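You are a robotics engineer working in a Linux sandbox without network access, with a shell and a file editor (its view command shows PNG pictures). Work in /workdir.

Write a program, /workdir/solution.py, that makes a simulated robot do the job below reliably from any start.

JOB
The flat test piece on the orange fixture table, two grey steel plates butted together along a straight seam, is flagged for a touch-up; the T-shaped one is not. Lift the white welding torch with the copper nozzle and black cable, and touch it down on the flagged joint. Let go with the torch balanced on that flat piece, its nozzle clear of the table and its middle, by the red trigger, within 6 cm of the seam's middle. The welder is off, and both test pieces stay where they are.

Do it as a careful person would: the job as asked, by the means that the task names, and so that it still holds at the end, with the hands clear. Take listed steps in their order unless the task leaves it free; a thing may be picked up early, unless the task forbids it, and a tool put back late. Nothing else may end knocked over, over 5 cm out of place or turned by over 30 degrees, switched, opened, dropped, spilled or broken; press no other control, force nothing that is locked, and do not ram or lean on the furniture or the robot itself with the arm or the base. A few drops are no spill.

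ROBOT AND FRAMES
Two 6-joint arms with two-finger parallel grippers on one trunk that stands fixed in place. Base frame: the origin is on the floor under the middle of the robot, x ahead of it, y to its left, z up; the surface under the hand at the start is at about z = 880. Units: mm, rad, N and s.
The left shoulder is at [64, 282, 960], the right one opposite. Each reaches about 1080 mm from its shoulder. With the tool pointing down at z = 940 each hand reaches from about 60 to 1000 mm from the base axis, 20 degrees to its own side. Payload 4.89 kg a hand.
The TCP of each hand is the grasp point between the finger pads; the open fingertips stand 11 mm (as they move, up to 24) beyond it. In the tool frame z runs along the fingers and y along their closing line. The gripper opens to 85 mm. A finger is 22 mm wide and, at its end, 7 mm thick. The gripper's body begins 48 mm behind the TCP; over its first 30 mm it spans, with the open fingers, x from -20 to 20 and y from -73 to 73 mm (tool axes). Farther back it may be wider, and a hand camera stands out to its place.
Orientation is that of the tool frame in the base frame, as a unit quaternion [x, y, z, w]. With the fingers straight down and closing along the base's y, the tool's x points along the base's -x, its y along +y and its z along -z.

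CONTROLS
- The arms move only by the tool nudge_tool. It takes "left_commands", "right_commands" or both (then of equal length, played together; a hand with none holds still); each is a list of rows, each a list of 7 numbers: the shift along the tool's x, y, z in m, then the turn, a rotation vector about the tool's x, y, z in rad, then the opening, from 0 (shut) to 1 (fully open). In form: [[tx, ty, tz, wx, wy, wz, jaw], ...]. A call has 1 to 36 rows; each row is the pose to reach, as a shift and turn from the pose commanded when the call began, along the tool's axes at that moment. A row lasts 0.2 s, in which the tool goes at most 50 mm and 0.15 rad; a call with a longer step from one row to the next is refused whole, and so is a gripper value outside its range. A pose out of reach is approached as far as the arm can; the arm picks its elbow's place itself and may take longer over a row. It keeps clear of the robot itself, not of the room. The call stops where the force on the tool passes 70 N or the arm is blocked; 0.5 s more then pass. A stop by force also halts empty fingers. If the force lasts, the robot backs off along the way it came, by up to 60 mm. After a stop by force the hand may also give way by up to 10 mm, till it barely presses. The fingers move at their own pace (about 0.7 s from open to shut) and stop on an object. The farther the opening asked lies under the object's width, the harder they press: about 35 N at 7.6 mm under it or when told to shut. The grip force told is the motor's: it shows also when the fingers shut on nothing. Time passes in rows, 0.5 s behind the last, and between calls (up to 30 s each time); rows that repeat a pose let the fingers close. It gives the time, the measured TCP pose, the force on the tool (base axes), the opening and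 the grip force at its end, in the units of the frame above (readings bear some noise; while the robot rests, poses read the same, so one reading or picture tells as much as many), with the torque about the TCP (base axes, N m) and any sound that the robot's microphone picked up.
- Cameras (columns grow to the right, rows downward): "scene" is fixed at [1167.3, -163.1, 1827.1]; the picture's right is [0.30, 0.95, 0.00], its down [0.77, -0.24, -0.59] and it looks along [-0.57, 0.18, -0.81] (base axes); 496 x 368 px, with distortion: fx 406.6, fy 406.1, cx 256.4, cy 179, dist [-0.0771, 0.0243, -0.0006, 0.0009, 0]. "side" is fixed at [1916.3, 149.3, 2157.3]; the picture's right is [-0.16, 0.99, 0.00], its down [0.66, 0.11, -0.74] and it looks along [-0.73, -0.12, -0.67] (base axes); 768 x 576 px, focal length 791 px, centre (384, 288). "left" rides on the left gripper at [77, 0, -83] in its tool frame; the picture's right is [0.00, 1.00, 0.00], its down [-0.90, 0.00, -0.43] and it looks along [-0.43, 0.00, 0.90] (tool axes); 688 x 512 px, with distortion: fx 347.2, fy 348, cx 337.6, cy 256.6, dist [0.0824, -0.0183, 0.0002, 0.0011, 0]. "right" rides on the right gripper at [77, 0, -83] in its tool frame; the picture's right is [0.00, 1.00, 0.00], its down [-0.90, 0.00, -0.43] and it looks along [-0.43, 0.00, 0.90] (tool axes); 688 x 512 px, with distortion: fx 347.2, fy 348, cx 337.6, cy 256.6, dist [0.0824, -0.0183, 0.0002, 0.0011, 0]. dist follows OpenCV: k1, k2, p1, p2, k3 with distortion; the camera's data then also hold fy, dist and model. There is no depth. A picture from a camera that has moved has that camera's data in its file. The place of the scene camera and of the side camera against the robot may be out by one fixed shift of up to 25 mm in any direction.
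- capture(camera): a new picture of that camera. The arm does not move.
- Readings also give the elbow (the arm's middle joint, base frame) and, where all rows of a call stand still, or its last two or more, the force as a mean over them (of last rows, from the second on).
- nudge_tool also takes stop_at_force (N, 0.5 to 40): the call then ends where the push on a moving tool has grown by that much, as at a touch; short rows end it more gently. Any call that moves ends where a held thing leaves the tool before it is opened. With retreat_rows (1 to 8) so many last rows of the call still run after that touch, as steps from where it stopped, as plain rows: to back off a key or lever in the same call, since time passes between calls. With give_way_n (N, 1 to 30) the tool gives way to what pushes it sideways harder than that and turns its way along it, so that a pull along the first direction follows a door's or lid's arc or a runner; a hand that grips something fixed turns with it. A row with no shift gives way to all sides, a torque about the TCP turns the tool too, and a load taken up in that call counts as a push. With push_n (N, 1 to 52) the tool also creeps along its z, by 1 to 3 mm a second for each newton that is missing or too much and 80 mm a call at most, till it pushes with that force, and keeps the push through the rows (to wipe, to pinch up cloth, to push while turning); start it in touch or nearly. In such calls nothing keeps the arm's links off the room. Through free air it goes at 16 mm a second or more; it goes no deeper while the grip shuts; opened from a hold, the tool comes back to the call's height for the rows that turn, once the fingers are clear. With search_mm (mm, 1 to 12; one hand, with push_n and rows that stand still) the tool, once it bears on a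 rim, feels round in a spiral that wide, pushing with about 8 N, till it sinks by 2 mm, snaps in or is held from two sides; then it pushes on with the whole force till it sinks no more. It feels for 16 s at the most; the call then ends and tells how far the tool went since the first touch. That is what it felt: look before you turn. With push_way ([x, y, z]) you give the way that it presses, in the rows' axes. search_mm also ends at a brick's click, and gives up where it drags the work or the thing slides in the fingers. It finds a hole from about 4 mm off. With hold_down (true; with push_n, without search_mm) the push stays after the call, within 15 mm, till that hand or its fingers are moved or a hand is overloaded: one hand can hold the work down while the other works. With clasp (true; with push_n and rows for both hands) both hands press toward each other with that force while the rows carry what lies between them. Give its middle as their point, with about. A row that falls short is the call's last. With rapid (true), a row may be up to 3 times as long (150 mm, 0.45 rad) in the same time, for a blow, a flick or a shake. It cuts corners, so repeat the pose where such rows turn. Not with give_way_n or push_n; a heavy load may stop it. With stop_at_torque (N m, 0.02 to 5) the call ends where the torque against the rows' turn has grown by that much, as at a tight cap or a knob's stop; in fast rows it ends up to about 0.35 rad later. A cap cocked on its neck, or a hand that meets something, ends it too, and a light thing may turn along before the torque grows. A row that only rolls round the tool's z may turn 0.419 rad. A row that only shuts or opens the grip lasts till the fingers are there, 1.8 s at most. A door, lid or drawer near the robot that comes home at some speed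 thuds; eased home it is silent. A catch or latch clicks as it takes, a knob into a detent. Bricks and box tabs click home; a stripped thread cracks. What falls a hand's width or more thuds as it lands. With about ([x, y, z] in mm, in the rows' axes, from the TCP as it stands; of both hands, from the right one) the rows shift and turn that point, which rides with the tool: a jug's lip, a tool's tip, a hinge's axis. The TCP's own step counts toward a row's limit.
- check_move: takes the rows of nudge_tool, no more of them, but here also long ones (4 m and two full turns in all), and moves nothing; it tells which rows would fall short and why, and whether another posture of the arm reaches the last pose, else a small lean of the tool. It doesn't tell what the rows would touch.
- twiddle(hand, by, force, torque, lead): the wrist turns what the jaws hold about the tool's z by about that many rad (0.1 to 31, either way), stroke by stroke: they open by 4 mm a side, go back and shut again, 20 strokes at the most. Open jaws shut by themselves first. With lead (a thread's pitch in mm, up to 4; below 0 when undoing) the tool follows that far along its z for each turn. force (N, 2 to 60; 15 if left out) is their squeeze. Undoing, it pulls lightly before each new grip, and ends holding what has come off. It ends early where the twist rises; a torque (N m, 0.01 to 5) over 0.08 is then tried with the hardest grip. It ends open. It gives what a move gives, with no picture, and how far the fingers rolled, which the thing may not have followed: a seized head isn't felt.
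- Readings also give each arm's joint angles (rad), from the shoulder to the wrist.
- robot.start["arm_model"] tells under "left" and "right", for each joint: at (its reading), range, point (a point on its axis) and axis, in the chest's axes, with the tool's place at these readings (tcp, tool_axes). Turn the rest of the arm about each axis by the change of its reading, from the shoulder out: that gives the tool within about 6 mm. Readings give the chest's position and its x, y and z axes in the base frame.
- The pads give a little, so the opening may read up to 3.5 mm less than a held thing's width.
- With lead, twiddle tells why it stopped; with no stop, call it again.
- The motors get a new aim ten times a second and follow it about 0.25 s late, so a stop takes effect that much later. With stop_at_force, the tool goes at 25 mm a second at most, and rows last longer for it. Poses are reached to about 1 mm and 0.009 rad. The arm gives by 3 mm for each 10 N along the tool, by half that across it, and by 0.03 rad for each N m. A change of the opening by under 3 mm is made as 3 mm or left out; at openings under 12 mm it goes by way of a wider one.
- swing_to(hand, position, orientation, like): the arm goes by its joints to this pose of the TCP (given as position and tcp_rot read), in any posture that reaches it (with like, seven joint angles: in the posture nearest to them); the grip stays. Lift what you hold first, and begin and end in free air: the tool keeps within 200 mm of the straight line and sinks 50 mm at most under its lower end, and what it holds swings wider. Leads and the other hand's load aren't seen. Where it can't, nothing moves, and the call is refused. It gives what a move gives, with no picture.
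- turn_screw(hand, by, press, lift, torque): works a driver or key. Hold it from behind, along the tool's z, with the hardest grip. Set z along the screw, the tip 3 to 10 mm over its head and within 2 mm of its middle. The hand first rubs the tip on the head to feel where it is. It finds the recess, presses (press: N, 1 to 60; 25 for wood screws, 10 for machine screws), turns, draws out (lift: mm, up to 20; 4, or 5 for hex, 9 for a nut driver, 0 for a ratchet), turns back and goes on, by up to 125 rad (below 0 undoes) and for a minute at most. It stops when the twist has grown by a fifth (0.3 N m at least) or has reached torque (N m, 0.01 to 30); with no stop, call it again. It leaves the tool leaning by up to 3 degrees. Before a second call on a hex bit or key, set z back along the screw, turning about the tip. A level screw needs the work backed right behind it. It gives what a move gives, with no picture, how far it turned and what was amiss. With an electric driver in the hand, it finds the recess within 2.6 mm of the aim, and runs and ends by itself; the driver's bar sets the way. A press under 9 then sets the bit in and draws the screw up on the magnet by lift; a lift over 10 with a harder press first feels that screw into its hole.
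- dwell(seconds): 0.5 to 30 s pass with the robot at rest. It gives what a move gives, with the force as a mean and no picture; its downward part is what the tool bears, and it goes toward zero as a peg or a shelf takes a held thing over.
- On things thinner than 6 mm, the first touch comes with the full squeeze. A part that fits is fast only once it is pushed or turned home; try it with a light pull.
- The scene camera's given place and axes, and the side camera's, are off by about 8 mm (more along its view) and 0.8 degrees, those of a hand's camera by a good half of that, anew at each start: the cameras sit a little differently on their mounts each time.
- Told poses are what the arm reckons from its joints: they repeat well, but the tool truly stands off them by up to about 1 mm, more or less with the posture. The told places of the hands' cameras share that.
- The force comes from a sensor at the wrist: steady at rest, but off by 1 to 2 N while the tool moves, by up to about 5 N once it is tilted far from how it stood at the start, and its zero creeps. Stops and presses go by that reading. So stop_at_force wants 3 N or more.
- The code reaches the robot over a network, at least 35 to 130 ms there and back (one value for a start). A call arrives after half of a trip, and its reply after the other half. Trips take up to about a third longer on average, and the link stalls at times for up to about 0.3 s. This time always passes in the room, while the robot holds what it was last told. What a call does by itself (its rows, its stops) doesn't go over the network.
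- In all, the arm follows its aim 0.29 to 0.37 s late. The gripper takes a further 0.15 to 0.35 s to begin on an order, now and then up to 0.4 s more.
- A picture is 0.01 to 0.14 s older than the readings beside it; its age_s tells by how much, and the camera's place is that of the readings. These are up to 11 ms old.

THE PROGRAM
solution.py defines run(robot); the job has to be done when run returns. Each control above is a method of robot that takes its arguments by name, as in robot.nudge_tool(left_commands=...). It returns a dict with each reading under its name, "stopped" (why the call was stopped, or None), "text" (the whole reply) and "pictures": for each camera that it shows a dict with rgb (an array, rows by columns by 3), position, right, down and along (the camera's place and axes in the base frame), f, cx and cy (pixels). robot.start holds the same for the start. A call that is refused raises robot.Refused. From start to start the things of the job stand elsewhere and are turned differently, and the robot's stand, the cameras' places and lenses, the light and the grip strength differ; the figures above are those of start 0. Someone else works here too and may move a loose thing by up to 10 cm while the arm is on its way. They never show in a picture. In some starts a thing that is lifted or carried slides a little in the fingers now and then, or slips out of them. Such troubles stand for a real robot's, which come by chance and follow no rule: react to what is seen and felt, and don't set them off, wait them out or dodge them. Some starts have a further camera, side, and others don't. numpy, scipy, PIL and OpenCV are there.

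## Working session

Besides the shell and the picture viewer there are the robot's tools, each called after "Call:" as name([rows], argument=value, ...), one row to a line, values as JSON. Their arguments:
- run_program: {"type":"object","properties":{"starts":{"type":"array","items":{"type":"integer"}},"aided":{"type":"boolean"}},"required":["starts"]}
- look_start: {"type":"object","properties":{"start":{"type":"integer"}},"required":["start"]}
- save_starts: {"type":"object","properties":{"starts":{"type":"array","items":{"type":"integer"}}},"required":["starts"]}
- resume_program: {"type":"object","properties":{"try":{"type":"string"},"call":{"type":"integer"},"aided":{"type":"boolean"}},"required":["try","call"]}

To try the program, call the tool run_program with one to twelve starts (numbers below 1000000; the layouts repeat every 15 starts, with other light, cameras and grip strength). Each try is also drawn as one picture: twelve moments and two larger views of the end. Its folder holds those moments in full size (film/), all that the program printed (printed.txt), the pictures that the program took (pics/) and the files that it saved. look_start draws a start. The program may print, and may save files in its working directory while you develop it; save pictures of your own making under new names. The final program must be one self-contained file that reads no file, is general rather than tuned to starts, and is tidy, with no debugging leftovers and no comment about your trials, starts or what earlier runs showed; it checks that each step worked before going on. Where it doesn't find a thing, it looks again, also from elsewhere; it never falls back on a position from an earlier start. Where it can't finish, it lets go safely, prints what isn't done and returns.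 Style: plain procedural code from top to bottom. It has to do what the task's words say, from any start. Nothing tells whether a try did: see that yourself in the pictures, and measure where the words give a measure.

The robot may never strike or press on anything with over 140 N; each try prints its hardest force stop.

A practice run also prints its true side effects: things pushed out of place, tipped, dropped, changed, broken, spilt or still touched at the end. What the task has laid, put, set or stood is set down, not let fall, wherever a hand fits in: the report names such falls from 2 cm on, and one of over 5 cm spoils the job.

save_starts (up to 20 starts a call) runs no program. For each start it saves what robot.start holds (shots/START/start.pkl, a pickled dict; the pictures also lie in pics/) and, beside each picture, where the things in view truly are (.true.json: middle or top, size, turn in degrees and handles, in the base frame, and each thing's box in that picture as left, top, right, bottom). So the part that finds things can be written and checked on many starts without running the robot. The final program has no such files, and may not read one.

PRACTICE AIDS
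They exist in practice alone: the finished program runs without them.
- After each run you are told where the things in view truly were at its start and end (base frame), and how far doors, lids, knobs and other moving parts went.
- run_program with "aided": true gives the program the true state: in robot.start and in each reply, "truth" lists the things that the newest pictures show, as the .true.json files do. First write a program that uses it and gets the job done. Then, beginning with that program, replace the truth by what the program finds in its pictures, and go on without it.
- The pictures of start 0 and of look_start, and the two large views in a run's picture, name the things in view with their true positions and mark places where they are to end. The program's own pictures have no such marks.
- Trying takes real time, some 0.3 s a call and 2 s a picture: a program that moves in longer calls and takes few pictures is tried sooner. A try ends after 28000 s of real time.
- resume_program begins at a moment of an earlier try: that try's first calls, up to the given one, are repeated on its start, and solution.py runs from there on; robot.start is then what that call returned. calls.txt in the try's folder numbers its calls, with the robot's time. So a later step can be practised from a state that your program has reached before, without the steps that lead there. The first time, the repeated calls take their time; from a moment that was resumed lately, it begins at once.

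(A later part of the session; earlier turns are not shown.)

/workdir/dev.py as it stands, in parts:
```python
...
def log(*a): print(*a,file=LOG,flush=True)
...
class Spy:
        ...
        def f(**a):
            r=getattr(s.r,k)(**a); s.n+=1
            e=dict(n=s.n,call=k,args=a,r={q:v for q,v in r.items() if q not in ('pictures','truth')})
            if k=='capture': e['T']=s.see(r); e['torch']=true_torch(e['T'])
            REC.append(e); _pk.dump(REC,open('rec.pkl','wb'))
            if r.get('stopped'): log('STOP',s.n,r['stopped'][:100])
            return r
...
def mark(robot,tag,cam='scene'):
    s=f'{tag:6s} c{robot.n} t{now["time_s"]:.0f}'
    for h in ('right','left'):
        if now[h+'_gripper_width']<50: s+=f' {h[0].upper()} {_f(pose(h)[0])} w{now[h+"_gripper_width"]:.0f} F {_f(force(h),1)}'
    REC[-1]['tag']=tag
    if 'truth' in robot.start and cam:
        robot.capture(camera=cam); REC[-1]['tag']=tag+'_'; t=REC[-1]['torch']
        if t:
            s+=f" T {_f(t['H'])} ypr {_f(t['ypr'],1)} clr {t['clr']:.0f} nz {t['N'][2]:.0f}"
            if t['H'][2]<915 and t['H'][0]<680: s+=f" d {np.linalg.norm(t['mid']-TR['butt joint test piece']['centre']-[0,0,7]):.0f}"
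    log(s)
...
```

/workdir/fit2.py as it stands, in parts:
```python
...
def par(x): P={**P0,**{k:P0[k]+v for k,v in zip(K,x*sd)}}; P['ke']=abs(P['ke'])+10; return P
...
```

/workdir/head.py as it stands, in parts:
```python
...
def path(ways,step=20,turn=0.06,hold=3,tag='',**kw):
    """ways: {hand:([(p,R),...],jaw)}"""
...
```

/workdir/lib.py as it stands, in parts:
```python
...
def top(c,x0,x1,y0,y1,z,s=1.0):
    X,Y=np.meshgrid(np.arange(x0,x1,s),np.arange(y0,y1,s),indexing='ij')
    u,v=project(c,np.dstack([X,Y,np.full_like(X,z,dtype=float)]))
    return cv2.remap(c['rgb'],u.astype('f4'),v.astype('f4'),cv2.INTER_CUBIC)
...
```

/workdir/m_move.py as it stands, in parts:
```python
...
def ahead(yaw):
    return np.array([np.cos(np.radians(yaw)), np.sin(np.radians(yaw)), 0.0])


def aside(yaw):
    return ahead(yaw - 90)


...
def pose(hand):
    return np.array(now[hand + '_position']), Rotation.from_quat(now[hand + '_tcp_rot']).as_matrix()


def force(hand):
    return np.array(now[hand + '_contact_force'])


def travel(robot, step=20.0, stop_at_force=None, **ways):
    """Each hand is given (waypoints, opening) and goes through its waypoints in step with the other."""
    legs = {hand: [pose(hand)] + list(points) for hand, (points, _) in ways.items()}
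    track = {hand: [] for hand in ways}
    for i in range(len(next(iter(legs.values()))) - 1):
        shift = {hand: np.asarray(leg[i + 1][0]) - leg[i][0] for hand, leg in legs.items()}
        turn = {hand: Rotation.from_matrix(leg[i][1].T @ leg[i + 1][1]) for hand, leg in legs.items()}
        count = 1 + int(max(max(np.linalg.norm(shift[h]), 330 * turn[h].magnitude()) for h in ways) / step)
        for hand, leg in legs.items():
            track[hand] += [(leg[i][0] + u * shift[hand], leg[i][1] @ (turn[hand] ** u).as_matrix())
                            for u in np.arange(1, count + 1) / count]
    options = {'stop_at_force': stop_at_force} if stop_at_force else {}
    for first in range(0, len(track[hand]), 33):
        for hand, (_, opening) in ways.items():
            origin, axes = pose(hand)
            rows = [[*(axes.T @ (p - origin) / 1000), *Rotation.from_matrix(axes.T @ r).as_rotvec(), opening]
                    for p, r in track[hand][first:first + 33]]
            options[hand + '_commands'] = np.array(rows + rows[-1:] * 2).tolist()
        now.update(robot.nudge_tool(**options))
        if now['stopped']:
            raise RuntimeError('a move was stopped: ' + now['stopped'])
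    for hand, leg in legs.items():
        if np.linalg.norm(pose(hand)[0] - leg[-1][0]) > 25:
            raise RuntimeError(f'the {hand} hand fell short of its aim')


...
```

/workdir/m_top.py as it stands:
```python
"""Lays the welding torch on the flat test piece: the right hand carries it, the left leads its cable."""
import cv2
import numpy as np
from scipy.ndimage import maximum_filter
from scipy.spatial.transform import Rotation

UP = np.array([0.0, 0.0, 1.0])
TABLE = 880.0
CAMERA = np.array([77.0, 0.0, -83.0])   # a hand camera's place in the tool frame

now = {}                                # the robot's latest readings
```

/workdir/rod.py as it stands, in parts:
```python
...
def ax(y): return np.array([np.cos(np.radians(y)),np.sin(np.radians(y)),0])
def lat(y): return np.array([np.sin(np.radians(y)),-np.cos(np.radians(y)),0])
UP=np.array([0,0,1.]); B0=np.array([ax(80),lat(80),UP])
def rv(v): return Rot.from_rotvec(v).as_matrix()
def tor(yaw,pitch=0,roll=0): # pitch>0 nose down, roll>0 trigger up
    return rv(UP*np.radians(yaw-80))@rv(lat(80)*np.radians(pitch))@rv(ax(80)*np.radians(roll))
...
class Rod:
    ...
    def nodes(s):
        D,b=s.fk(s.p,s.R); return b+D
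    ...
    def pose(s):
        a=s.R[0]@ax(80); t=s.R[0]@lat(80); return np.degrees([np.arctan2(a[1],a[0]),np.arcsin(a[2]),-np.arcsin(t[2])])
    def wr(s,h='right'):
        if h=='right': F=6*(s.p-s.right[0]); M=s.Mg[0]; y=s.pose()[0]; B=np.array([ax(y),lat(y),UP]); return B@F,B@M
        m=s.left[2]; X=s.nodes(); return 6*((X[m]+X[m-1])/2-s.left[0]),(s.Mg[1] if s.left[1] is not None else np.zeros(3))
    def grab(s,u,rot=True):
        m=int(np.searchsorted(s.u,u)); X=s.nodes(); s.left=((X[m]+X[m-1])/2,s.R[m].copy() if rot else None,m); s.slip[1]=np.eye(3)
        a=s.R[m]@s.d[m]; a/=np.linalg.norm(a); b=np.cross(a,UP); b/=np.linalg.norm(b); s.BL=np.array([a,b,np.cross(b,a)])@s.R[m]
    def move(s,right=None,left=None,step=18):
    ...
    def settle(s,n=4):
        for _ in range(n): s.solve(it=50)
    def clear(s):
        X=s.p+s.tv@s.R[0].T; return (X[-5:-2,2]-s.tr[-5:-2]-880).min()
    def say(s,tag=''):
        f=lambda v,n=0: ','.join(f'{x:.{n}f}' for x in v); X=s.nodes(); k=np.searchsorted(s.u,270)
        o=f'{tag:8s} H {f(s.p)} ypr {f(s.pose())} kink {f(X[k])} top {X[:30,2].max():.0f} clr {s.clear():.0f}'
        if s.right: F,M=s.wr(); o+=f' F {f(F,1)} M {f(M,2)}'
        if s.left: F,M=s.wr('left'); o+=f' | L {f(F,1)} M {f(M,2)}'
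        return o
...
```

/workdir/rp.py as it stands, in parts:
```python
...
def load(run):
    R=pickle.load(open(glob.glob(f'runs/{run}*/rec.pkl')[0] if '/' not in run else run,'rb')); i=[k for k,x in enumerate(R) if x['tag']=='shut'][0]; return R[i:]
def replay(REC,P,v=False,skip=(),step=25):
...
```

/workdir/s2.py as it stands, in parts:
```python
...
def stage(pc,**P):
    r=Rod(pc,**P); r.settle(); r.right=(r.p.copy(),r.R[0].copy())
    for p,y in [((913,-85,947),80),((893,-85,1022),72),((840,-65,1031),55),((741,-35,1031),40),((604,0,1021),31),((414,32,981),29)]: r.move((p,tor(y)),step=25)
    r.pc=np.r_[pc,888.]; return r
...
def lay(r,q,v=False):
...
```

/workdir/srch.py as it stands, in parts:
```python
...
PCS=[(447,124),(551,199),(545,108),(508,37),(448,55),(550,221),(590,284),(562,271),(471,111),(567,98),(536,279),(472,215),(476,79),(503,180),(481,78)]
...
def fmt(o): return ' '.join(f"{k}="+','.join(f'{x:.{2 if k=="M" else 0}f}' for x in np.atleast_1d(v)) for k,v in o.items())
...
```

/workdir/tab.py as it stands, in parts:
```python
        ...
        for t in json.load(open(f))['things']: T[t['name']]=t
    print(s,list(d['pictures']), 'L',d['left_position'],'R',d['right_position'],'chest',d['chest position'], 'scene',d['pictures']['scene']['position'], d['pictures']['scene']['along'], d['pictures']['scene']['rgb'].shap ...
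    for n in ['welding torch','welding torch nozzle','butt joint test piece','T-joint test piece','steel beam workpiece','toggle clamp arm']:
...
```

View /tmp/m.png

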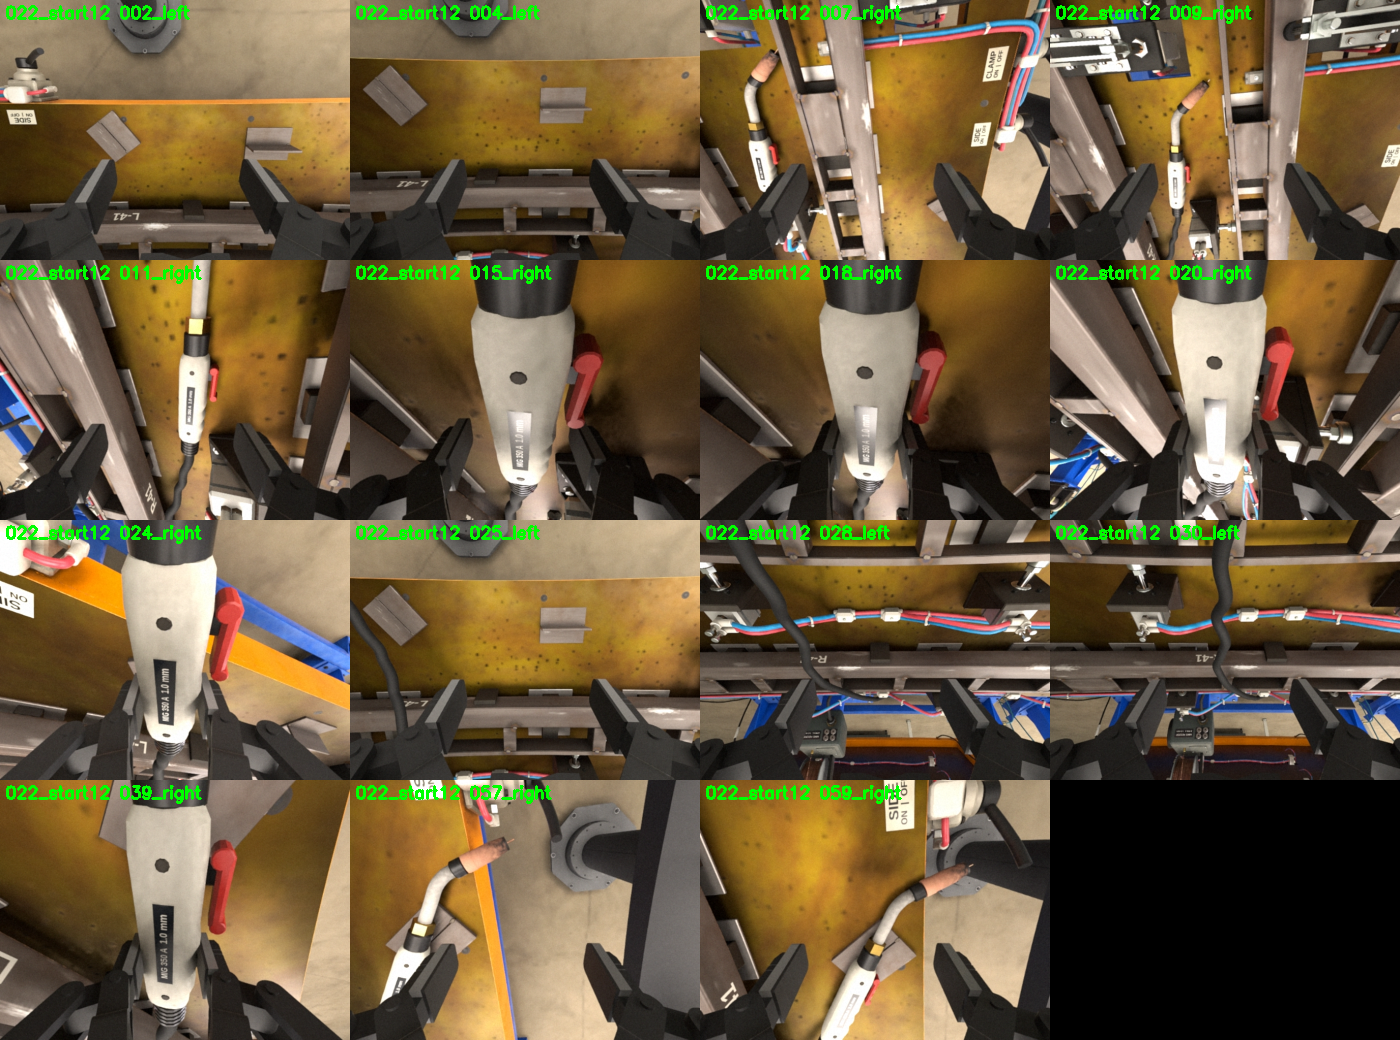

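```bash
cd /workdir; pkill -f fit2.py; tail -1 fit2.txt; cat fit2.py | head -40; cat > /tmp/e.py <<'E'
import sys; sys.path.insert(0,'/workdir')
from s2 import *
import json
P=json.load(open('/workdir/par.json'))
for L in map(int,sys.argv[1].split(',')):
    r=stage(PCS[L],**P)
    q=dict(dY=4,sc=-78,tt=max(-15,PCS[L][0]-593),ox=-70,oy=80,phi=12,lo=15,zo=1080,phi2=0,k=.95,gz=1028,ly=12,lp=5,tw=0,u=445)
    print(L,PCS[L],fmt(lay(r,q,True)))
E
python3 /tmp/e.py 12,4 & python3 /tmp/e.py 2,13; wait
```

```text
6 222 {'EI': 230000.0, 'w': 0.00137, 'mu': 0.745, 'm': 11.0, 'sc': -29.1, 'zb': 261.0, 'xe': 1320.0, 'EIfar': 0.592, 'EImid': 0.225, 'gam': 2.77, 'tc': -9.72, 'ke': 5230.0, 'ya': -47.9, 'xa': 1.09, 'kz': -4.32, 'kx': 10.6, 'mut': 0.286, 'hw': 3.65}
from rp import *
import json
RUNS=[(load('018'),('down','press','Lopen','Lup')),(load('019_start2'),()),(load('019_start5'),()),(load('019_start13'),())]
SD=dict(EI=4e4,w=.0003,mu=.08,m=.3,sc=4,zb=70,xe=8,EIfar=.12,EImid=.1,gam=.5,tc=2,ke=1500,ya=60,xa=.2,kz=3,kx=3,mut=.1,hw=.8)
P0={**PAR,'tc':-4.,'ke':4e3}; K=list(SD); sd=np.array([SD[k] for k in K])
def par(x): P={**P0,**{k:P0[k]+v for k,v in zip(K,x*sd)}}; P['ke']=abs(P['ke'])+10; return P
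def res(x):
    try: return np.concatenate([replay(R,par(x),skip=sk)[0] for R,sk in RUNS]+[x/3])
    except Exception as e: print(e); return None
def loss(E): return 1e9 if E is None else np.log1p(E**2/2).sum()*2
if __name__=='__main__':
    from multiprocessing import Pool
    x=np.zeros(len(K)); E=res(x); print(loss(E),len(E),flush=True); rng=np.random.default_rng(0)
    with Pool(2) as p:
        for it in range(7):
            h=rng.choice([-1,1],len(K))*.8; J=np.array([(e-E)/a if e is not None else 0*E for e,a in zip(p.map(res,x+np.diag(h)),h)]).T
            w=1/(1+E**2/2); C=[x-np.linalg.solve(J.T*w@J+lam*np.eye(len(K)),J.T*w@E)*a for lam,a in ((.3,1),(2,1),(8,1),(2,1.8))]
            O=p.map(res,C); i=np.argmin([loss(o) for o in O])
            if loss(O[i])<loss(E): x,E=C[i],O[i]
            print(it,round(loss(E)),{k:float(f'{par(x)[k]:.3g}') for k in K},flush=True); json.dump(par(x),open('par.json','w'))
over     H 504,262,1018 ypr 79,-3,-2 kink 623,584,1057 top 1083 clr 139 F -0.7,0.3,-11.6 M -0.16,0.19,-0.07 | L 9.5,-5.8,-1.8 M -0.23,-0.06,-1.12
down     H 574,182,905 ypr 79,1,-3 kink 690,490,997 top 1062 clr 8 F -0.1,-0.0,14.2 M -0.19,-0.31,-0.04 | L 0.6,-0.4,1.8 M 0.20,-0.20,-0.34 G [ 850.  506. 1028.]
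Lrel     H 574,182,904 ypr 80,0,-3 kink 691,479,1005 top 1077 clr 10 F 0.5,-1.0,11.2 M -0.15,-0.34,0.05
2 (545, 108) clr=0 mg=0,0 low=7 dist=19 ypr=80,1,-13 F=1,-1,11 M=-0.15,-0.34,0.05 kink=690,481,1004 top=972,415,1077 beam=3 moved=3 pk=86 ye=415
over     H 471,330,1018 ypr 72,-3,-1 kink 629,636,1056 top 1083 clr 138 F 0.5,1.1,-11.3 M -0.16,0.23,-0.18 | L 7.8,-6.7,-2.0 M -0.22,-0.07,-1.11
down     H 541,250,905 ypr 72,1,-2 kink 696,543,997 top 1060 clr 8 F 1.1,0.8,15.9 M -0.20,-0.33,-0.18 | L -0.1,-1.1,1.4 M 0.20,-0.19,-0.33 G [ 856.  556. 1028.]
Lrel     H 541,250,904 ypr 72,0,-2 kink 696,529,1005 top 1078 clr 11 F 1.2,-0.7,11.7 M -0.16,-0.34,-0.05
13 (503, 180) clr=1 mg=0,0 low=7 dist=19 ypr=72,1,-12 F=1,-1,12 M=-0.16,-0.34,-0.05 kink=695,532,1005 top=975,454,1077 beam=3 moved=3 pk=85 ye=445
over     H 450,226,1018 ypr 67,-3,-1 kink 633,518,1056 top 1080 clr 138 F 1.6,1.8,-11.0 M -0.16,0.28,-0.28 | L 10.5,-8.4,-3.5 M -0.26,0.00,-1.12
down     H 520,146,905 ypr 67,1,-2 kink 699,425,997 top 1064 clr 8 F 2.1,1.5,16.7 M -0.18,-0.33,-0.28 | L -1.2,-1.3,1.5 M 0.20,-0.23,-0.27 G [ 860.  438. 1028.]
Lrel     H 520,146,905 ypr 67,0,-1 kink 699,411,1005 top 1074 clr 11 F 2.0,-0.3,12.3 M -0.12,-0.34,-0.13
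12 (476, 79) clr=2 mg=0,-5 low=7 dist=20 ypr=67,1,-9 F=2,-0,12 M=-0.12,-0.34,-0.13 kink=699,414,1005 top=981,341,1075 beam=3 moved=3 pk=86 ye=362
over     H 428,197,1018 ypr 62,-3,-1 kink 636,474,1056 top 1080 clr 137 F 2.9,2.4,-10.7 M -0.16,0.33,-0.37 | L 10.8,-9.4,-4.4 M -0.28,0.03,-1.12
down     H 498,117,905 ypr 62,1,-2 kink 703,381,996 top 1066 clr 7 F 3.4,2.4,17.6 M -0.17,-0.33,-0.39 | L -2.4,-1.7,1.4 M 0.19,-0.25,-0.24 G [ 863.  392. 1028.]
Lrel     H 498,118,905 ypr 62,1,-1 kink 702,366,1004 top 1071 clr 11 F 2.9,0.2,12.6 M -0.09,-0.34,-0.22
4 (448, 55) clr=4 mg=1,-4 low=7 dist=21 ypr=61,1,-7 F=3,0,13 M=-0.09,-0.34,-0.22 kink=702,369,1005 top=984,295,1073 beam=3 moved=3 pk=86 ye=327
```

```bash
cd /workdir; cat > conv.py <<'E'
from rp import *
import json
def conv(run):
    d=glob.glob(f'runs/{run}*')[0]; E=pickle.load(open(d+'/rec.pkl','rb')); out=[]; T={}
    for e in E: 
        for k,v in e.get('T',{}).items(): T.setdefault(k,v)
    off=np.array(T['welding torch']['handles'][0])-[913,-85,896]; pc=np.array(T['butt joint test piece']['centre'],float)
    P=lambda r,h:(np.array(r[h+'_position']),Rot.from_quat(r[h+'_tcp_rot']).as_matrix())
    prev=None; zero={}; shut={'left':False,'right':False}; on=False
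    for e in E:
        r=e['r']
        if e['call']=='nudge_tool' and prev:
            ways={}
            for h in ('left','right'):
                rows=e['args'].get(h+'_commands')
                if rows is None: continue
                rows=np.array(rows,float); p,R=P(prev,h); j=rows[-1,6]
                if j==0 and not shut[h]: zero[h]=(R.T@np.array(prev[h+'_contact_force']),R.T@np.array(prev[h+'_moment'])); e.setdefault('tag','grip' if h=='left' else 'shut')
                shut[h]=j==0; n=len(rows)-2; idx=list(range(n-1,-1,-4))[::-1]
                ways[h]=([(p+R@rows[i,:3]*1e3,R@rv(rows[i,3:6])) for i in idx[:-1]]+[P(r,h)],j)
            W={h:(np.array(r[h+'_contact_force'])-P(r,h)[1]@zero[h][0],np.array(r[h+'_moment'])-P(r,h)[1]@zero[h][1]) for h in zero}
            on|=shut['right']
            if on: out.append(dict(ways=ways,tag=e.get('tag',''),pose={h:P(r,h) for h in shut},W=W))
        if e['call']=='capture' and e.get('tag') and e['torch'] and out:
            t=e['torch']; out[-1].update(H=t['H'],ypr=t['ypr'],say=f"T {t['H'].round()-off} ypr {t['ypr'].round(1)} clr {t['clr']:.0f}")
        if 'right_position' in r: prev=r
    out[0].update(off=off,pc=pc); return out
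if __name__=='__main__':
    Ps={'fit':json.load(open('par.json')),'old':dict(tc=-6),'it1':{'EI': 212000.0, 'w': 0.00205, 'mu': 0.63, 'm': 10.8, 'sc': -36.3, 'zb': 261.0, 'xe': 1320.0, 'EIfar': 0.547, 'EImid': 0.369, 'gam': 2.83, 'tc': -6.58, 'ke': 4600.0, 'ya': -8.02, 'xa': 0.93, 'kz': -4.88, 'kx': 7.6, 'mut': 0.624, 'hw': 3.29}}
    replay(conv(sys.argv[1]),Ps[sys.argv[2]],True)
E
python3 conv.py 022_start12 fit > /tmp/a & python3 conv.py 022_start12 it1 > /tmp/b; wait; cat /tmp/a /tmp/b
```

```text
up       H 907,-86,998 ypr 82,3,-1 kink 1040,231,1030 top 1030 clr 93 F 0.4,1.5,-13.0 M 0.21,-0.26,-0.39 
      real F 0.7,3.0,-13.4 M 0.37,-0.20,-0.56 
stage    H 363,29,977 ypr 28,3,8 kink 696,144,1005 top 1005 clr 78 F 12.2,5.7,-12.6 M 0.18,-0.26,-0.81 
      real F 11.6,4.6,-12.0 M 0.47,0.04,-0.31 
  cable [865. 114. 996.] [865. 138. 996.]
over     H 448,226,1006 ypr 67,8,10 kink 633,516,1077 top 1080 clr 90 F 2.6,1.7,-11.6 M -0.11,-0.03,-0.21 | L 10.2,-9.5,-2.9 M -0.28,0.05,-0.86 
      real F 3.6,2.8,-10.8 M 0.05,0.19,-0.08  L 7.9,-11.2,-2.1 M 0.22,-0.24,-0.61
above    H 519,144,931 ypr 67,10,9 kink 699,427,1030 top 1080 clr 6 F 2.4,1.4,-10.7 M -0.21,0.18,-0.18 | L -0.5,-2.4,0.3 M 0.09,-0.31,-0.14 
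      real F 2.5,0.9,-11.5 M -0.15,0.20,-0.08  L 0.6,-3.2,1.1 M 0.17,-0.22,-0.05
Lup      H 520,146,909 ypr 67,4,9 kink 713,404,1010 top 1074 clr 8 F 0.8,0.7,-3.9 M -0.20,0.10,-0.20 
      real F 2.0,1.9,1.6 M -0.13,0.06,-0.43 
free     H 522,145,907 ypr 65,3,-7 kink 708,408,1012 top 1074 clr -1 <> T [527. 146. 910.] ypr [60.2  4.1 -6.9] clr -5
up       H 907,-86,998 ypr 82,3,-1 kink 1047,229,1017 top 1017 clr 93 F 0.9,2.4,-13.4 M 0.31,-0.32,-0.59 
      real F 0.7,3.0,-13.4 M 0.37,-0.20,-0.56 
stage    H 363,29,977 ypr 28,3,8 kink 695,149,1002 top 1002 clr 78 F 12.5,5.7,-12.8 M 0.19,-0.25,-0.81 
      real F 11.6,4.6,-12.0 M 0.47,0.04,-0.31 
  cable [865. 119. 991.] [865. 138. 996.]
over     H 449,226,1006 ypr 67,8,10 kink 632,516,1079 top 1082 clr 90 F 3.1,2.0,-11.6 M -0.03,0.02,-0.26 | L 6.8,-7.7,-2.3 M -0.25,-0.01,-0.79 
      real F 3.6,2.8,-10.8 M 0.05,0.19,-0.08  L 7.9,-11.2,-2.1 M 0.22,-0.24,-0.61
above    H 519,144,931 ypr 67,10,10 kink 698,427,1032 top 1074 clr 6 F 3.0,1.8,-10.6 M -0.13,0.25,-0.25 | L -0.9,-2.7,-0.3 M 0.06,-0.27,-0.13 
      real F 2.5,0.9,-11.5 M -0.15,0.20,-0.08  L 0.6,-3.2,1.1 M 0.17,-0.22,-0.05
Lup      H 520,146,909 ypr 67,4,9 kink 713,404,1009 top 1064 clr 8 F 0.6,0.9,-4.2 M -0.14,0.08,-0.27 
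      real F 2.0,1.9,1.6 M -0.13,0.06,-0.43 
free     H 522,145,907 ypr 65,3,-3 kink 709,408,1010 top 1064 clr 3 <> T [527. 146. 910.] ypr [60.2  4.1 -6.9] clr -5
```

```bash
cd /workdir; cat > s3.py <<'E'
from rod import *
import sys,pickle,json
from srch import PCS,fmt
OFF={i:(0,0) for i in (0,7,10,13)}; OFF.update({1:(-50,0),2:(0,-50),5:(0,-50),6:(0,-50),14:(0,-50),3:(0,-100),8:(0,-100),11:(0,-100),4:(-50,-100),9:(-50,-50),12:(50,-50)})
ENS=[json.load(open('par.json')),{'EI': 212000.0, 'w': 0.00205, 'mu': 0.63, 'm': 10.8, 'sc': -36.3, 'zb': 261.0, 'xe': 1320.0, 'EIfar': 0.547, 'EImid': 0.369, 'gam': 2.83, 'tc': -6.58, 'ke': 4600.0, 'ya': -8.02, 'xa': 0.93, 'kz': -4.88, 'kx': 7.6, 'mut': 0.5, 'hw': 3.29}]
def stage(L,P):
    pc=PCS[L]; r=Rod(pc,**P); r.settle(); r.KR=np.full(3,1e5); r.TR=np.full(3,1e4); r.right=(r.p.copy(),r.R[0].copy()); r.off=np.r_[OFF[L],0.]
    for p,y,pi,ro in [((918,-85,938),82,6,-2),((903,-85,1002),82,3,-3),((835,-65,1033),55,2,3),((740,-35,1033),40,2,5),((600,0,1023),31,2,7),((412-r.off[0],30,978),28.5,3,9)]: r.move((p,tor(y,pi,ro)),step=25)
    r.pc=np.r_[pc,888.]; return r
def margins(r):
    out=[]
    for d in ([-14,0],[0,-10],[10,0]):
        q=copy.deepcopy(r); q.c[0]=q.c[0]+np.r_[d,0]@B0; q.settle(3); out.append(min(q.clear(),low(q)*2.5))
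    return np.array(out)
def low(r): return ((r.p+r.tv@r.R[0].T)[:,2]-r.tr-880)[:-5].min()
X1=np.array([1.,0,0]); Y1=np.array([0,1.,0])
def lay(r,q,v=False):
    r=copy.deepcopy(r); pc=r.pc; tt=max(q['tt'],pc[0]-593); Y=np.degrees(np.arccos((641-pc[0]+tt+8)/355))+q['dY']; H0=r.p.copy(); Y0=29; l=q['l']
    X=r.nodes(); j=np.interp(H0[0]+330+l,X[6:25,0],r.u[6:25]); r.grab(j); G0,Q,m=r.left; l+=G0[0]-(H0[0]+330+l)
    a=Q@r.d[m]; ly0=np.degrees(np.arctan2(a[1],a[0]))
    def hand(y,p,t): return rv(UP*np.radians(y))@rv(-Y1*np.radians(p))@rv(X1*np.radians(t))@rv(-UP*np.radians(ly0))@Q
    H=pc-q['sc']*ax(Y)-tt*lat(Y); K=H+340*ax(Y)+58*lat(Y); o=np.array([q['ox'],q['oy'],0]); H[2]=q['zo']-70
    err=G0-(H0+340*ax(Y0)+58*lat(Y0))-l*ax(ly0)
    for u in (1/3,2/3,1):
        Hu=H0+(H+o-H0)*u; Hu[2]=H0[2]+(H[2]-H0[2])*min(1,2.5*u); Yu=Y0+(Y-Y0)*u
        Gu=Hu+340*ax(Yu)+58*lat(Yu)+l*(1-.03*u)*ax(ly0+(q['phi']-ly0)*u)+err*(1-u); Gu[2]=G0[2]+(q['zo']-G0[2])*min(1,2.5*u)
        r.move((Hu,tor(Yu,3+5*u,10)),(Gu,hand(ly0+(q['phi']+q['lo']-ly0)*u,0,0)),step=28)
    v and print(r.say('over'))
    pen=max(0,np.linalg.norm((Gu+r.off)[:2]-[64,282])-940)+max(0,np.linalg.norm((Hu+r.off)[:2]-[64,-282])-850+.24*(Hu[2]-900))
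    pk=max(np.abs(r.wr()[1][2]),np.linalg.norm(r.wr('left')[0])/20,abs(r.wr('left')[1][2])/1.2)
    G=K+l*q['k']*ax(q['phi2']); G[2]=q['gz']+25; H[2]=935; L=hand(q['phi2']+q['ly'],q['lp'],q['tw'])
    pen+=max(0,np.linalg.norm((G+r.off)[:2]-[64,282])-960)
    r.move((H.copy(),tor(Y,7,10+q['ro'])),(G.copy(),L),step=25); H[2]=904.5; G[2]-=25
    r.move((H.copy(),tor(Y,0,10+q['ro'])),(G,L),step=15); v and print(r.say('down'),'G',G.round()); pk=max(pk,np.abs(r.wr()[1][2]),np.linalg.norm(r.wr('left')[0])/20)
    r.left=None; r.settle(3); F,M=r.wr(); v and print(r.say('Lrel')); pk=max(pk,abs(M[2]))
    r.right=None; r.settle(5)
    mid=r.p+r.R[0]@(np.array([-85.5,-29.6,0])@B0); I,Bx,N=r.con; X=r.nodes(); i=np.argmax(X[:,0]>1329)
    return dict(clr=r.clear(),mg=margins(r) if r.clear()>1 else np.full(3,r.clear()-4),low=low(r),dist=np.linalg.norm(mid-pc),ypr=r.pose(),F=F,M=M,kink=X[9],top=X[X[:30,2].argmax()],beam=N[(I>0)&(Bx==1)].sum(),moved=np.linalg.norm(r.p-H),pk=pk*100,pen=pen,G=G,ye=np.interp(1329,X[i-1:i+1,0],X[i-1:i+1,1]))
RG=dict(dY=(-6,22),sc=(-85,-50),tt=(-28,0),l=(110,260),ox=(-160,30),oy=(-60,200),phi=(-20,45),lo=(-20,35),zo=(1040,1120),phi2=(-25,45),k=(.8,1.06),gz=(965,1060),ly=(-25,30),lp=(-25,25),tw=(-50,50),ro=(-10,5))
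def score(o): return min(o['clr'],o['low']*2.5)*.3+o['mg'].min()*.4+o['mg'].mean()*.3-max(0,o['dist']-45)*.5-o['moved']*.15-max(0,o['pk']-110)*.1-max(0,o['ypr'][1])*.3-o['pen']*.1
ST={}
def ev(a):
    L,e,q=a
    if (L,e) not in ST: ST[L,e]=stage(L,ENS[e])
    try: return lay(ST[L,e],q)
    except Exception as e: return None
if __name__=='__main__':
    from multiprocessing import Pool
    rng=np.random.default_rng(1)
    with Pool(2) as p:
        for L in map(int,sys.argv[1].split(',')):
            K=list(RG); lo,hi=np.array([RG[k] for k in K]).T; al=[]; X=rng.random((80,len(K)))
            for g in range(int(sys.argv[2])):
                Q=[dict(zip(K,lo+(hi-lo)*x)) for x in X]; O=p.map(ev,[(L,e,q) for q in Q for e in (0,1)]); al+=[((score(a)+score(b))/2,x,q,a,b) for x,q,a,b in zip(X,Q,O[::2],O[1::2]) if a and b]
                al.sort(key=lambda a:-a[0]); X=np.clip([np.mean([al[rng.integers(10)][1] for _ in range(2)],0)+rng.normal(0,.14,len(K)) for _ in range(30)],0,1)
            print(L,PCS[L],'first',np.sort([a[0] for a in al])[::-1][[0,10,30,100]].round(1)); pickle.dump(al,open(f'/tmp/s3_{L}.pkl','wb'))
            for a in al[:2]: print(f'  {a[0]:.1f}',fmt({k:v*(100 if k=='k' else 1) for k,v in a[2].items()}),'\n   ->',fmt(a[3]),'\n   ->',fmt(a[4]),flush=True)
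            X=np.array([a[1] for a in al[:20]]); print('  top20',' '.join(f'{k}={m*(100 if k=="k" else 1):.0f}±{s*(100 if k=="k" else 1):.0f}' for k,m,s in zip(K,lo+(hi-lo)*X.mean(0),(hi-lo)*X.std(0))),flush=True)
E
nohup python3 s3.py 12,4,11,9,6 12 > s3.txt 2>&1 &
```

```text
(no output)
```

```bash
cd /workdir; cat > dl.py <<'E'
import glob,pickle,numpy as np,cv2,os
from lib import load
def caps(run):
    """captures of a run in order: (picture, record)"""
    d=glob.glob(f'/workdir/runs/{run}')[0]; E=[e for e in pickle.load(open(d+'/rec.pkl','rb')) if e['call']=='capture']
    F=[f[:-4] for f in sorted(glob.glob(d+'/pics/*.png')) if not os.path.basename(f).startswith('000')]
    return [(load(f),e) for f,e in zip(F,E)]
E
cat > /tmp/p.py <<'E'
import sys; sys.path.insert(0,'/workdir')
from dl import *; from lib import top
rows=[]
for run in ('022_start12','022_start4'):
    C=caps(run); T={}
    for c,e in C[::-1]: T.update(e['T'])
    row=[]
    for n in ('butt joint test piece','T-joint test piece'):
        x,y,_=T[n]['centre']
        for c,e in C[:2]: row.append(top(c,x-90,x+90,y-90,y+90,888,.6))
    rows.append(np.hstack(row))
cv2.imwrite('/tmp/m.png',np.vstack(rows)[:,:,::-1])
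E
python3 /tmp/p.py
```

```text
(no output)
```

View /tmp/m.png

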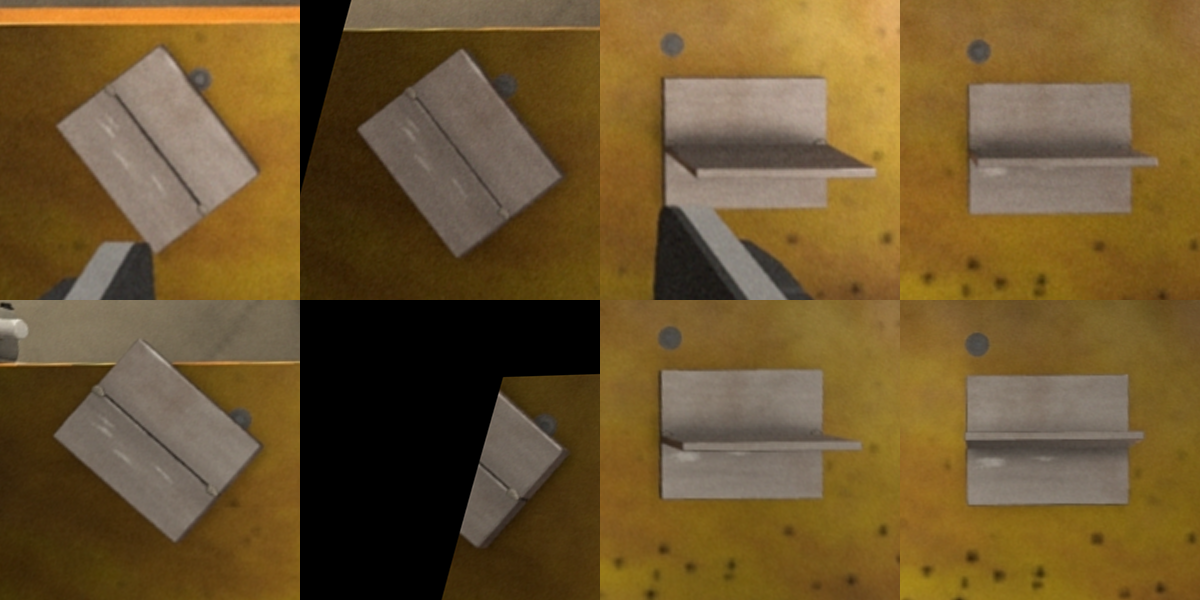

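```bash
cd /workdir; cat > m_see.py <<'E'
# ---------------------------------------------------------------- pictures

def sample(picture, points):
    """Logarithm of the colour at which the picture shows each point; NaN out of view or behind a finger."""
    if 'log' not in picture:
        picture['log'] = np.log(cv2.GaussianBlur(picture['rgb'].astype('f4'), (0, 0), 0.7) + 12)
        v, u = np.indices(picture['rgb'].shape[:2])
        picture['log'][(v > picture['cy'] + 45) & (abs(u - picture['cx']) > 95)] = np.nan
    ray = points - picture['position']
    depth = np.maximum(ray @ picture['along'], 1e-3)
    x, y = (np.clip(ray @ picture[axis] / depth, -1.4, 1.4) for axis in ('right', 'down'))
    k1, k2, p1, p2, k3 = picture.get('dist', np.zeros(5))
    r2 = x * x + y * y
    gain = 1 + r2 * (k1 + r2 * (k2 + r2 * k3))
    u = (x * gain + 2 * p1 * x * y + p2 * (r2 + 2 * x * x)) * picture['f'] + picture['cx']
    v = (y * gain + p1 * (r2 + 2 * y * y) + 2 * p2 * x * y) * picture.get('fy', picture['f']) + picture['cy']
    u, v = (c.astype('f4').reshape(-1, c.shape[-1]) for c in (u, v))
    colours = cv2.remap(picture['log'], u, v, cv2.INTER_LINEAR, borderValue=(np.nan,) * 3)
    return colours.reshape(points.shape)


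def plane(xs, ys, z):
    return np.stack(np.broadcast_arrays(xs[:, None], ys[None, :], float(z)), axis=-1)


def greyness(colours):
    """1 on bare steel, 0 on the orange table."""
    return np.clip((colours[..., 2] - colours[..., 0] + 0.9) / 0.5, 0, 1)


def flat_piece_in(picture):
    """Middle of the seam of the flat test piece, or None."""
    xs, ys = picture['position'][0] + np.arange(-220, 330, 2.0), picture['position'][1] + np.arange(-400, 400, 2.0)
    grey = np.nan_to_num(greyness(sample(picture, plane(xs, ys, PIECE_TOP))), nan=0.5)
    patch = plane(np.arange(-80, 81, 2.0), np.arange(-80, 81, 2.0), 0)
    yaws, fits = np.arange(0, 180, 3), []
    for yaw in yaws:
        outside = np.maximum(abs(patch @ ahead(yaw)) - PIECE[0] / 2, abs(patch @ aside(yaw)) - PIECE[1] / 2)
        plate, rim = (outside < 0) & (outside > -12), (outside >= 0) & (outside < 12)
        fits.append(cv2.filter2D(grey, -1, plate / plate.sum() - rim / rim.sum()))
    fit = np.max(fits, axis=0)
    found = []
    for i, j in np.argwhere((fit == maximum_filter(fit, 41)) & (fit > 0.5)):
        middle, yaw = np.array([xs[i], ys[j], PIECE_TOP]), yaws[np.argmax([f[i, j] for f in fits])]
        across = plane(np.arange(-35, 36.0), np.arange(-32, 33.0), 0) @ np.array([ahead(yaw), aside(yaw), UP])
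        profile = np.median(sample(picture, middle + across)[..., 1], axis=0)
        # A butt joint is an even face with one thin dark line; an upright plate shades a broad band.
        face = median_filter(profile, 11)
        found.append((middle, yaw, fit[i, j], np.ptp(face), (face - profile)[26:39].max()))
    return found


E
sed -i 's/from scipy.ndimage import maximum_filter/from scipy.ndimage import maximum_filter, median_filter/' m_top.py
sed -i "s/^CAMERA = .*/&\nPIECE = (100.0, 80.0)                   # a test piece along and across its seam\nPIECE_TOP = TABLE + 8/" m_top.py
cat > tp.py <<'E'
import sys,json,time
from dl import *
for f in ('m_top','m_move','m_see'): exec(open(f+'.py').read())
L=[]
for run in sorted(glob.glob('runs/02[2-9]_*'))+sorted(glob.glob('runs/0[3-9]*')):
    C=caps(run[5:]); T={}
    for c,e in C[::-1]: T.update(e['T'])
    L+=[(run,c,T) for c,e in C[:2]]
for d in sorted(glob.glob('shots/*')):
    T={}
    for f in glob.glob(d+'/pics/*.true.json'):
        j=json.load(open(f)); T.update({t['name']:t for t in (j if isinstance(j,list) else j['things'])})
    L.append((d,load(d+'/pics/000_left'),T))
for n,c,T in L:
    s=''
    for m,yaw,fit,ptp,seam in flat_piece_in(c):
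        k='?'
        for key,lab in (('butt joint test piece','FLAT'),('T-joint test piece','T')):
            if key in T and np.linalg.norm((m-T[key]['centre'])[:2])<30: k=lab+str((m-T[key]['centre'])[:2].astype(int))
        s+=f' | {k} fit {fit:.2f} ptp {ptp:.2f} seam {seam:.2f}'
    print(n,s)
E
python3 tp.py; cat s3.txt
```

```text
runs/022_start12  | FLAT[-1  5] fit 0.76 ptp nan seam 0.29 | T[-4 -3] fit 0.56 ptp nan seam 0.06
runs/022_start12  | FLAT[1 6] fit 0.89 ptp 0.12 seam 0.16 | T[-1 -1] fit 0.93 ptp 0.45 seam 0.07
runs/022_start4  | FLAT[-5  5] fit 0.76 ptp 0.12 seam 0.25 | T[-10  -5] fit 0.91 ptp 0.36 seam 0.04
runs/022_start4  | T[-5  0] fit 0.91 ptp 0.45 seam 0.06
shots/0 
shots/1  | FLAT[-1 -7] fit 0.76 ptp nan seam 0.65
shots/10  | T[-4  0] fit 0.73 ptp 0.27 seam 0.12 | FLAT[-5  2] fit 0.95 ptp 0.12 seam 0.75 | ? fit 0.59 ptp 1.28 seam 0.01
shots/11  | FLAT[-8 -1] fit 0.72 ptp nan seam 0.56 | T[-9  0] fit 0.90 ptp 0.24 seam 0.11
shots/12  | FLAT[0 4] fit 0.88 ptp 0.13 seam 0.54 | T[-2 -6] fit 0.57 ptp nan seam nan
shots/13  | T[-1  2] fit 0.88 ptp 0.58 seam 0.05 | FLAT[-3  2] fit 0.94 ptp 0.13 seam 0.62
shots/14  | FLAT[ 1 -8] fit 0.93 ptp 0.16 seam 0.58 | T[  0 -14] fit 0.88 ptp 0.67 seam 0.06
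shots/2  | T[-1 -7] fit 0.89 ptp 0.53 seam 0.06 | FLAT[ 2 -9] fit 0.87 ptp 0.14 seam 0.31
shots/3  | T[ 0 -8] fit 0.51 ptp nan seam nan | FLAT[ 0 -3] fit 0.91 ptp 0.16 seam 0.48
shots/4  | FLAT[-5  1] fit 0.78 ptp 0.10 seam 0.66
shots/5  | T[ 2 -1] fit 0.90 ptp 0.48 seam 0.07 | FLAT[1 0] fit 0.94 ptp 0.11 seam 0.58
shots/6  | T[1 0] fit 0.88 ptp 0.55 seam 0.04 | FLAT[2 1] fit 0.84 ptp 0.10 seam 0.53
shots/7  | T[-10   0] fit 0.86 ptp 0.56 seam 0.03 | FLAT[-9 -1] fit 0.91 ptp 0.13 seam 0.23
shots/8  | FLAT[-3 -1] fit 0.87 ptp 0.16 seam 0.39 | T[-3  0] fit 0.88 ptp 0.34 seam 0.06
shots/9  | T[0 4] fit 0.82 ptp 0.53 seam 0.04 | FLAT[ 0 -1] fit 0.88 ptp 0.15 seam 0.26
```

```bash
cd /workdir; cat > m_torch.py <<'E'
# The torch in its own frame: origin in the middle of the handle, x toward the cable, y toward the
# trigger's side. Each part is a rod: its two ends, its radius and the colour that sets it off.
LIGHT, DARK, RED, METAL = (0, 0, 1), (-1, 0, 0), (1.5, -1.5, 0), (0.8, -1.6, 0.8)
PARTS = [((-78, 0), (-15, 0), 18.5, LIGHT), ((-5, 0), (50, 0), 17.5, LIGHT), ((62, 0), (80, 0), 13, DARK),
         ((-103, 0), (-87, 0), 15, DARK), ((-170, 0), (-128, 0), 9, LIGHT), ((-204, 18), (-200, 15), 13, DARK),
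         ((-244, 53), (-214, 28), 11, METAL), ((-64, 27), (-27, 27), 4.5, RED)]
# Where along the handle one colour gives way to the next: place, colour, side on which it lies.
JOINTS = [(-83, LIGHT, 1), (58, LIGHT, -1), (-107, DARK, 1)]


def torch_axes(poses):
    """A torch pose is x, y, z, yaw, pitch (nozzle down) and roll (trigger up)."""
    return Rotation.from_euler('ZYX', poses[..., 3:] * [1, -1, 1], degrees=True).as_matrix()


def torch_match(pictures, poses, gap, spacing):
    """How well the torch's outline at each pose is borne out, by colours gap mm to either side of it."""
    centres, directions, radii, colours = [], [], [], []
    for start, end, radius, colour in PARTS:
        start, end = np.array([*start, 0.0]), np.array([*end, 0.0])
        length = np.linalg.norm(end - start)
        count = 1 + int(length / spacing)
        centres += [start + (end - start) * (i + 0.5) / count for i in range(count)]
        directions, radii, colours = (directions + [(end - start) / length] * count,
                                      radii + [radius] * count, colours + [colour] * count)
    centres += [np.array([s, 0.0, 0.0]) for s, _, _ in JOINTS]
    directions += [np.array([1.0, 0.0, 0.0])] * len(JOINTS)
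    axes = torch_axes(poses).transpose(0, 2, 1)
    centres, directions = poses[:, None, :3] + np.array(centres) @ axes, np.array(directions) @ axes
    radii, n = np.array(radii)[:, None], len(radii)
    total = 0
    for picture in pictures:
        normal = np.cross(directions, centres - picture['position'])
        normal /= np.linalg.norm(normal, axis=-1, keepdims=True)
        front = np.cross(directions, normal)
        step = []
        for side in (-1, 1):
            inner = sample(picture, centres[:, :n] + side * normal[:, :n] * np.maximum(radii - gap, 0))
            outer = sample(picture, centres[:, :n] + side * normal[:, :n] * (radii + gap))
            step.append(((inner - outer) * colours).sum(-1))
            face = centres[:, n:] + 13 * front[:, n:] + 5 * side * normal[:, n:]
            reach = directions[:, n:] * np.array([[way * gap] for _, _, way in JOINTS])
            step.append(((sample(picture, face + reach) - sample(picture, face - reach)) * [c for _, c, _ in JOINTS]).sum(-1))
        step = np.nan_to_num(np.tanh(1.5 * np.concatenate(step, axis=1)))
        weights = np.tile([1.0] * n + [n / 12] * len(JOINTS), 2)
        total = total + step @ weights / weights.sum()
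    return total / len(pictures)


def fit_torch(pictures, guess, spread):
    """Narrows a cloud of poses around the guess down to the best match; gives that pose and its match."""
    rng = np.random.default_rng(0)
    mean, cover = np.array(guess, float), np.diag(np.square(spread))
    for gap in np.geomspace(7, 1.5, 16):
        poses = rng.multivariate_normal(mean, cover, 400)
        match = torch_match(pictures, poses, gap, 7)
        best = poses[np.argsort(match)[-40:]]
        cover = 0.35 * cover + 0.65 * (best - mean).T @ (best - mean) / len(best)
        mean = best.mean(axis=0)
    return mean, torch_match(pictures, mean[None], 3, 7)[0]


def torch_in(pictures):
    """The torch's pose from a search of all that the pictures show, and its match."""
    spots = []
    for z in TABLE + np.array([20, 55, 90]):
        grid = plane(np.arange(300, 1150, 3.0), np.arange(-500, 550, 3.0), z)
        blue = [np.nan_to_num(sample(p, grid)[..., 2], nan=4) for p in pictures]
        light = np.mean([cv2.blur(b, (9, 9)) - cv2.blur(b, (31, 31)) for b in blue], axis=0)[::3, ::3]
        spots += list(grid[::3, ::3][light >= np.sort(light, axis=None)[-250]])
    poses = np.array([[*spot, yaw, 0, 0] for spot in spots for yaw in range(-20, 160, 5)])
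    match = np.concatenate([torch_match(pictures, part, 8, 25) for part in np.array_split(poses, 10)])
    fits = []
    for _ in range(4):
        guess = poses[match.argmax()]
        fits.append(fit_torch(pictures, guess, [8, 8, 14, 3, 4, 8]))
        match[np.linalg.norm(poses[:, :2] - guess[:2], axis=1) < 40] = -1
    return max(fits, key=lambda fit: fit[1]),[round(f[1],2) for f in fits]


E
cat > tt.py <<'E'
import sys,json,time
from dl import *
for f in ('m_top','m_move','m_see','m_torch'): exec(open(f+'.py').read())
np.set_printoptions(suppress=True,precision=1,linewidth=200)
for run in sys.argv[1:]:
    C=caps(run); R=[(c,e) for c,e in C if e['args']['camera']=='right']
    tr=lambda e: np.r_[e['torch']['H'],e['torch']['ypr']]
    t0=[tr(e) for c,e in R if e['torch']][0]; t=time.time()
    (p,m),o=torch_in([c for c,e in R[:2]]); print(run,'start',p-t0,round(m,2),o,round(time.time()-t,1))
    p,m=fit_torch([R[2][0]],t0+[5,5,0,2,0,0],[8,8,.5,3,.5,1]); print('  close',p-t0,round(m,2))
    for c,e in R[3:-2]:
        if e['torch']: p,m=fit_torch([c],tr(e)+[2,5,-3,1,2,-4],[4,6,4,2,4,6]); print('  hand',e.get('tag'),p-tr(e),round(m,2))
    t1=[tr(e) for c,e in C if e['torch']][-1]
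    (p,m),o=torch_in([c for c,e in R[-2:]]); print('  end',p-t1,round(m,2),o)
E
python3 tt.py 022_start12 022_start4; cat s3.txt
```

```text
022_start12 start [ 0.   2.5 -7.2  0.3 -1.1  3.9] 0.55 [np.float64(0.55), np.float64(0.24), np.float64(0.17), np.float64(0.19)] 2.0
  close [ 1.3  2.6 -0.5  0.6  2.3 -2.7] 0.73
  hand None [ 1.3  0.   0.2 -0.6 -1.5 -4.8] 0.45
  hand shut_ [ 1.1  0.4 -0.2 -0.1 -1.6 -1.9] 0.48
  hand up_ [ 0.   1.2  1.   0.1 -2.9 -8.9] 0.48
  hand stage_ [  0.    1.   -0.2   1.6  -2.5 -13.7] 0.45
  hand above_ [1.1 3.9 3.2 1.3 4.5 9.9] 0.47
  end [-0.9 -0.8  2.9  0.   1.9 -0. ] 0.4 [np.float64(0.4), np.float64(0.22), np.float64(0.21), np.float64(0.18)]
022_start4 start [ 5.4 -7.5  4.8 -0.1  1.5  4.2] 0.75 [np.float64(0.75), np.float64(0.27), np.float64(0.16), np.float64(0.2)] 1.9
  close [ 5.6 -5.5 -0.9  0.5  1.6 -1.8] 0.73
  hand None [ 5.6 -8.8  2.6 -0.7 -2.6 -4.4] 0.45
  hand shut_ [ 5.1 -8.7  2.6 -0.3 -2.7 -5.9] 0.46
  hand up_ [ 4.3 -4.5  4.7  0.7  2.7 -4.9] 0.47
  hand stage_ [  0.5  -7.    5.8   0.8   4.8 -13.3] 0.47
  hand above_ [ 6.8 -1.3  4.   0.9 -0.4 -6.9] 0.39
  end [ 4.3 -3.6 -0.3  1.  -0.3 -7.9] 0.36 [np.float64(0.36), np.float64(0.22), np.float64(0.19), np.float64(0.2)]
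```

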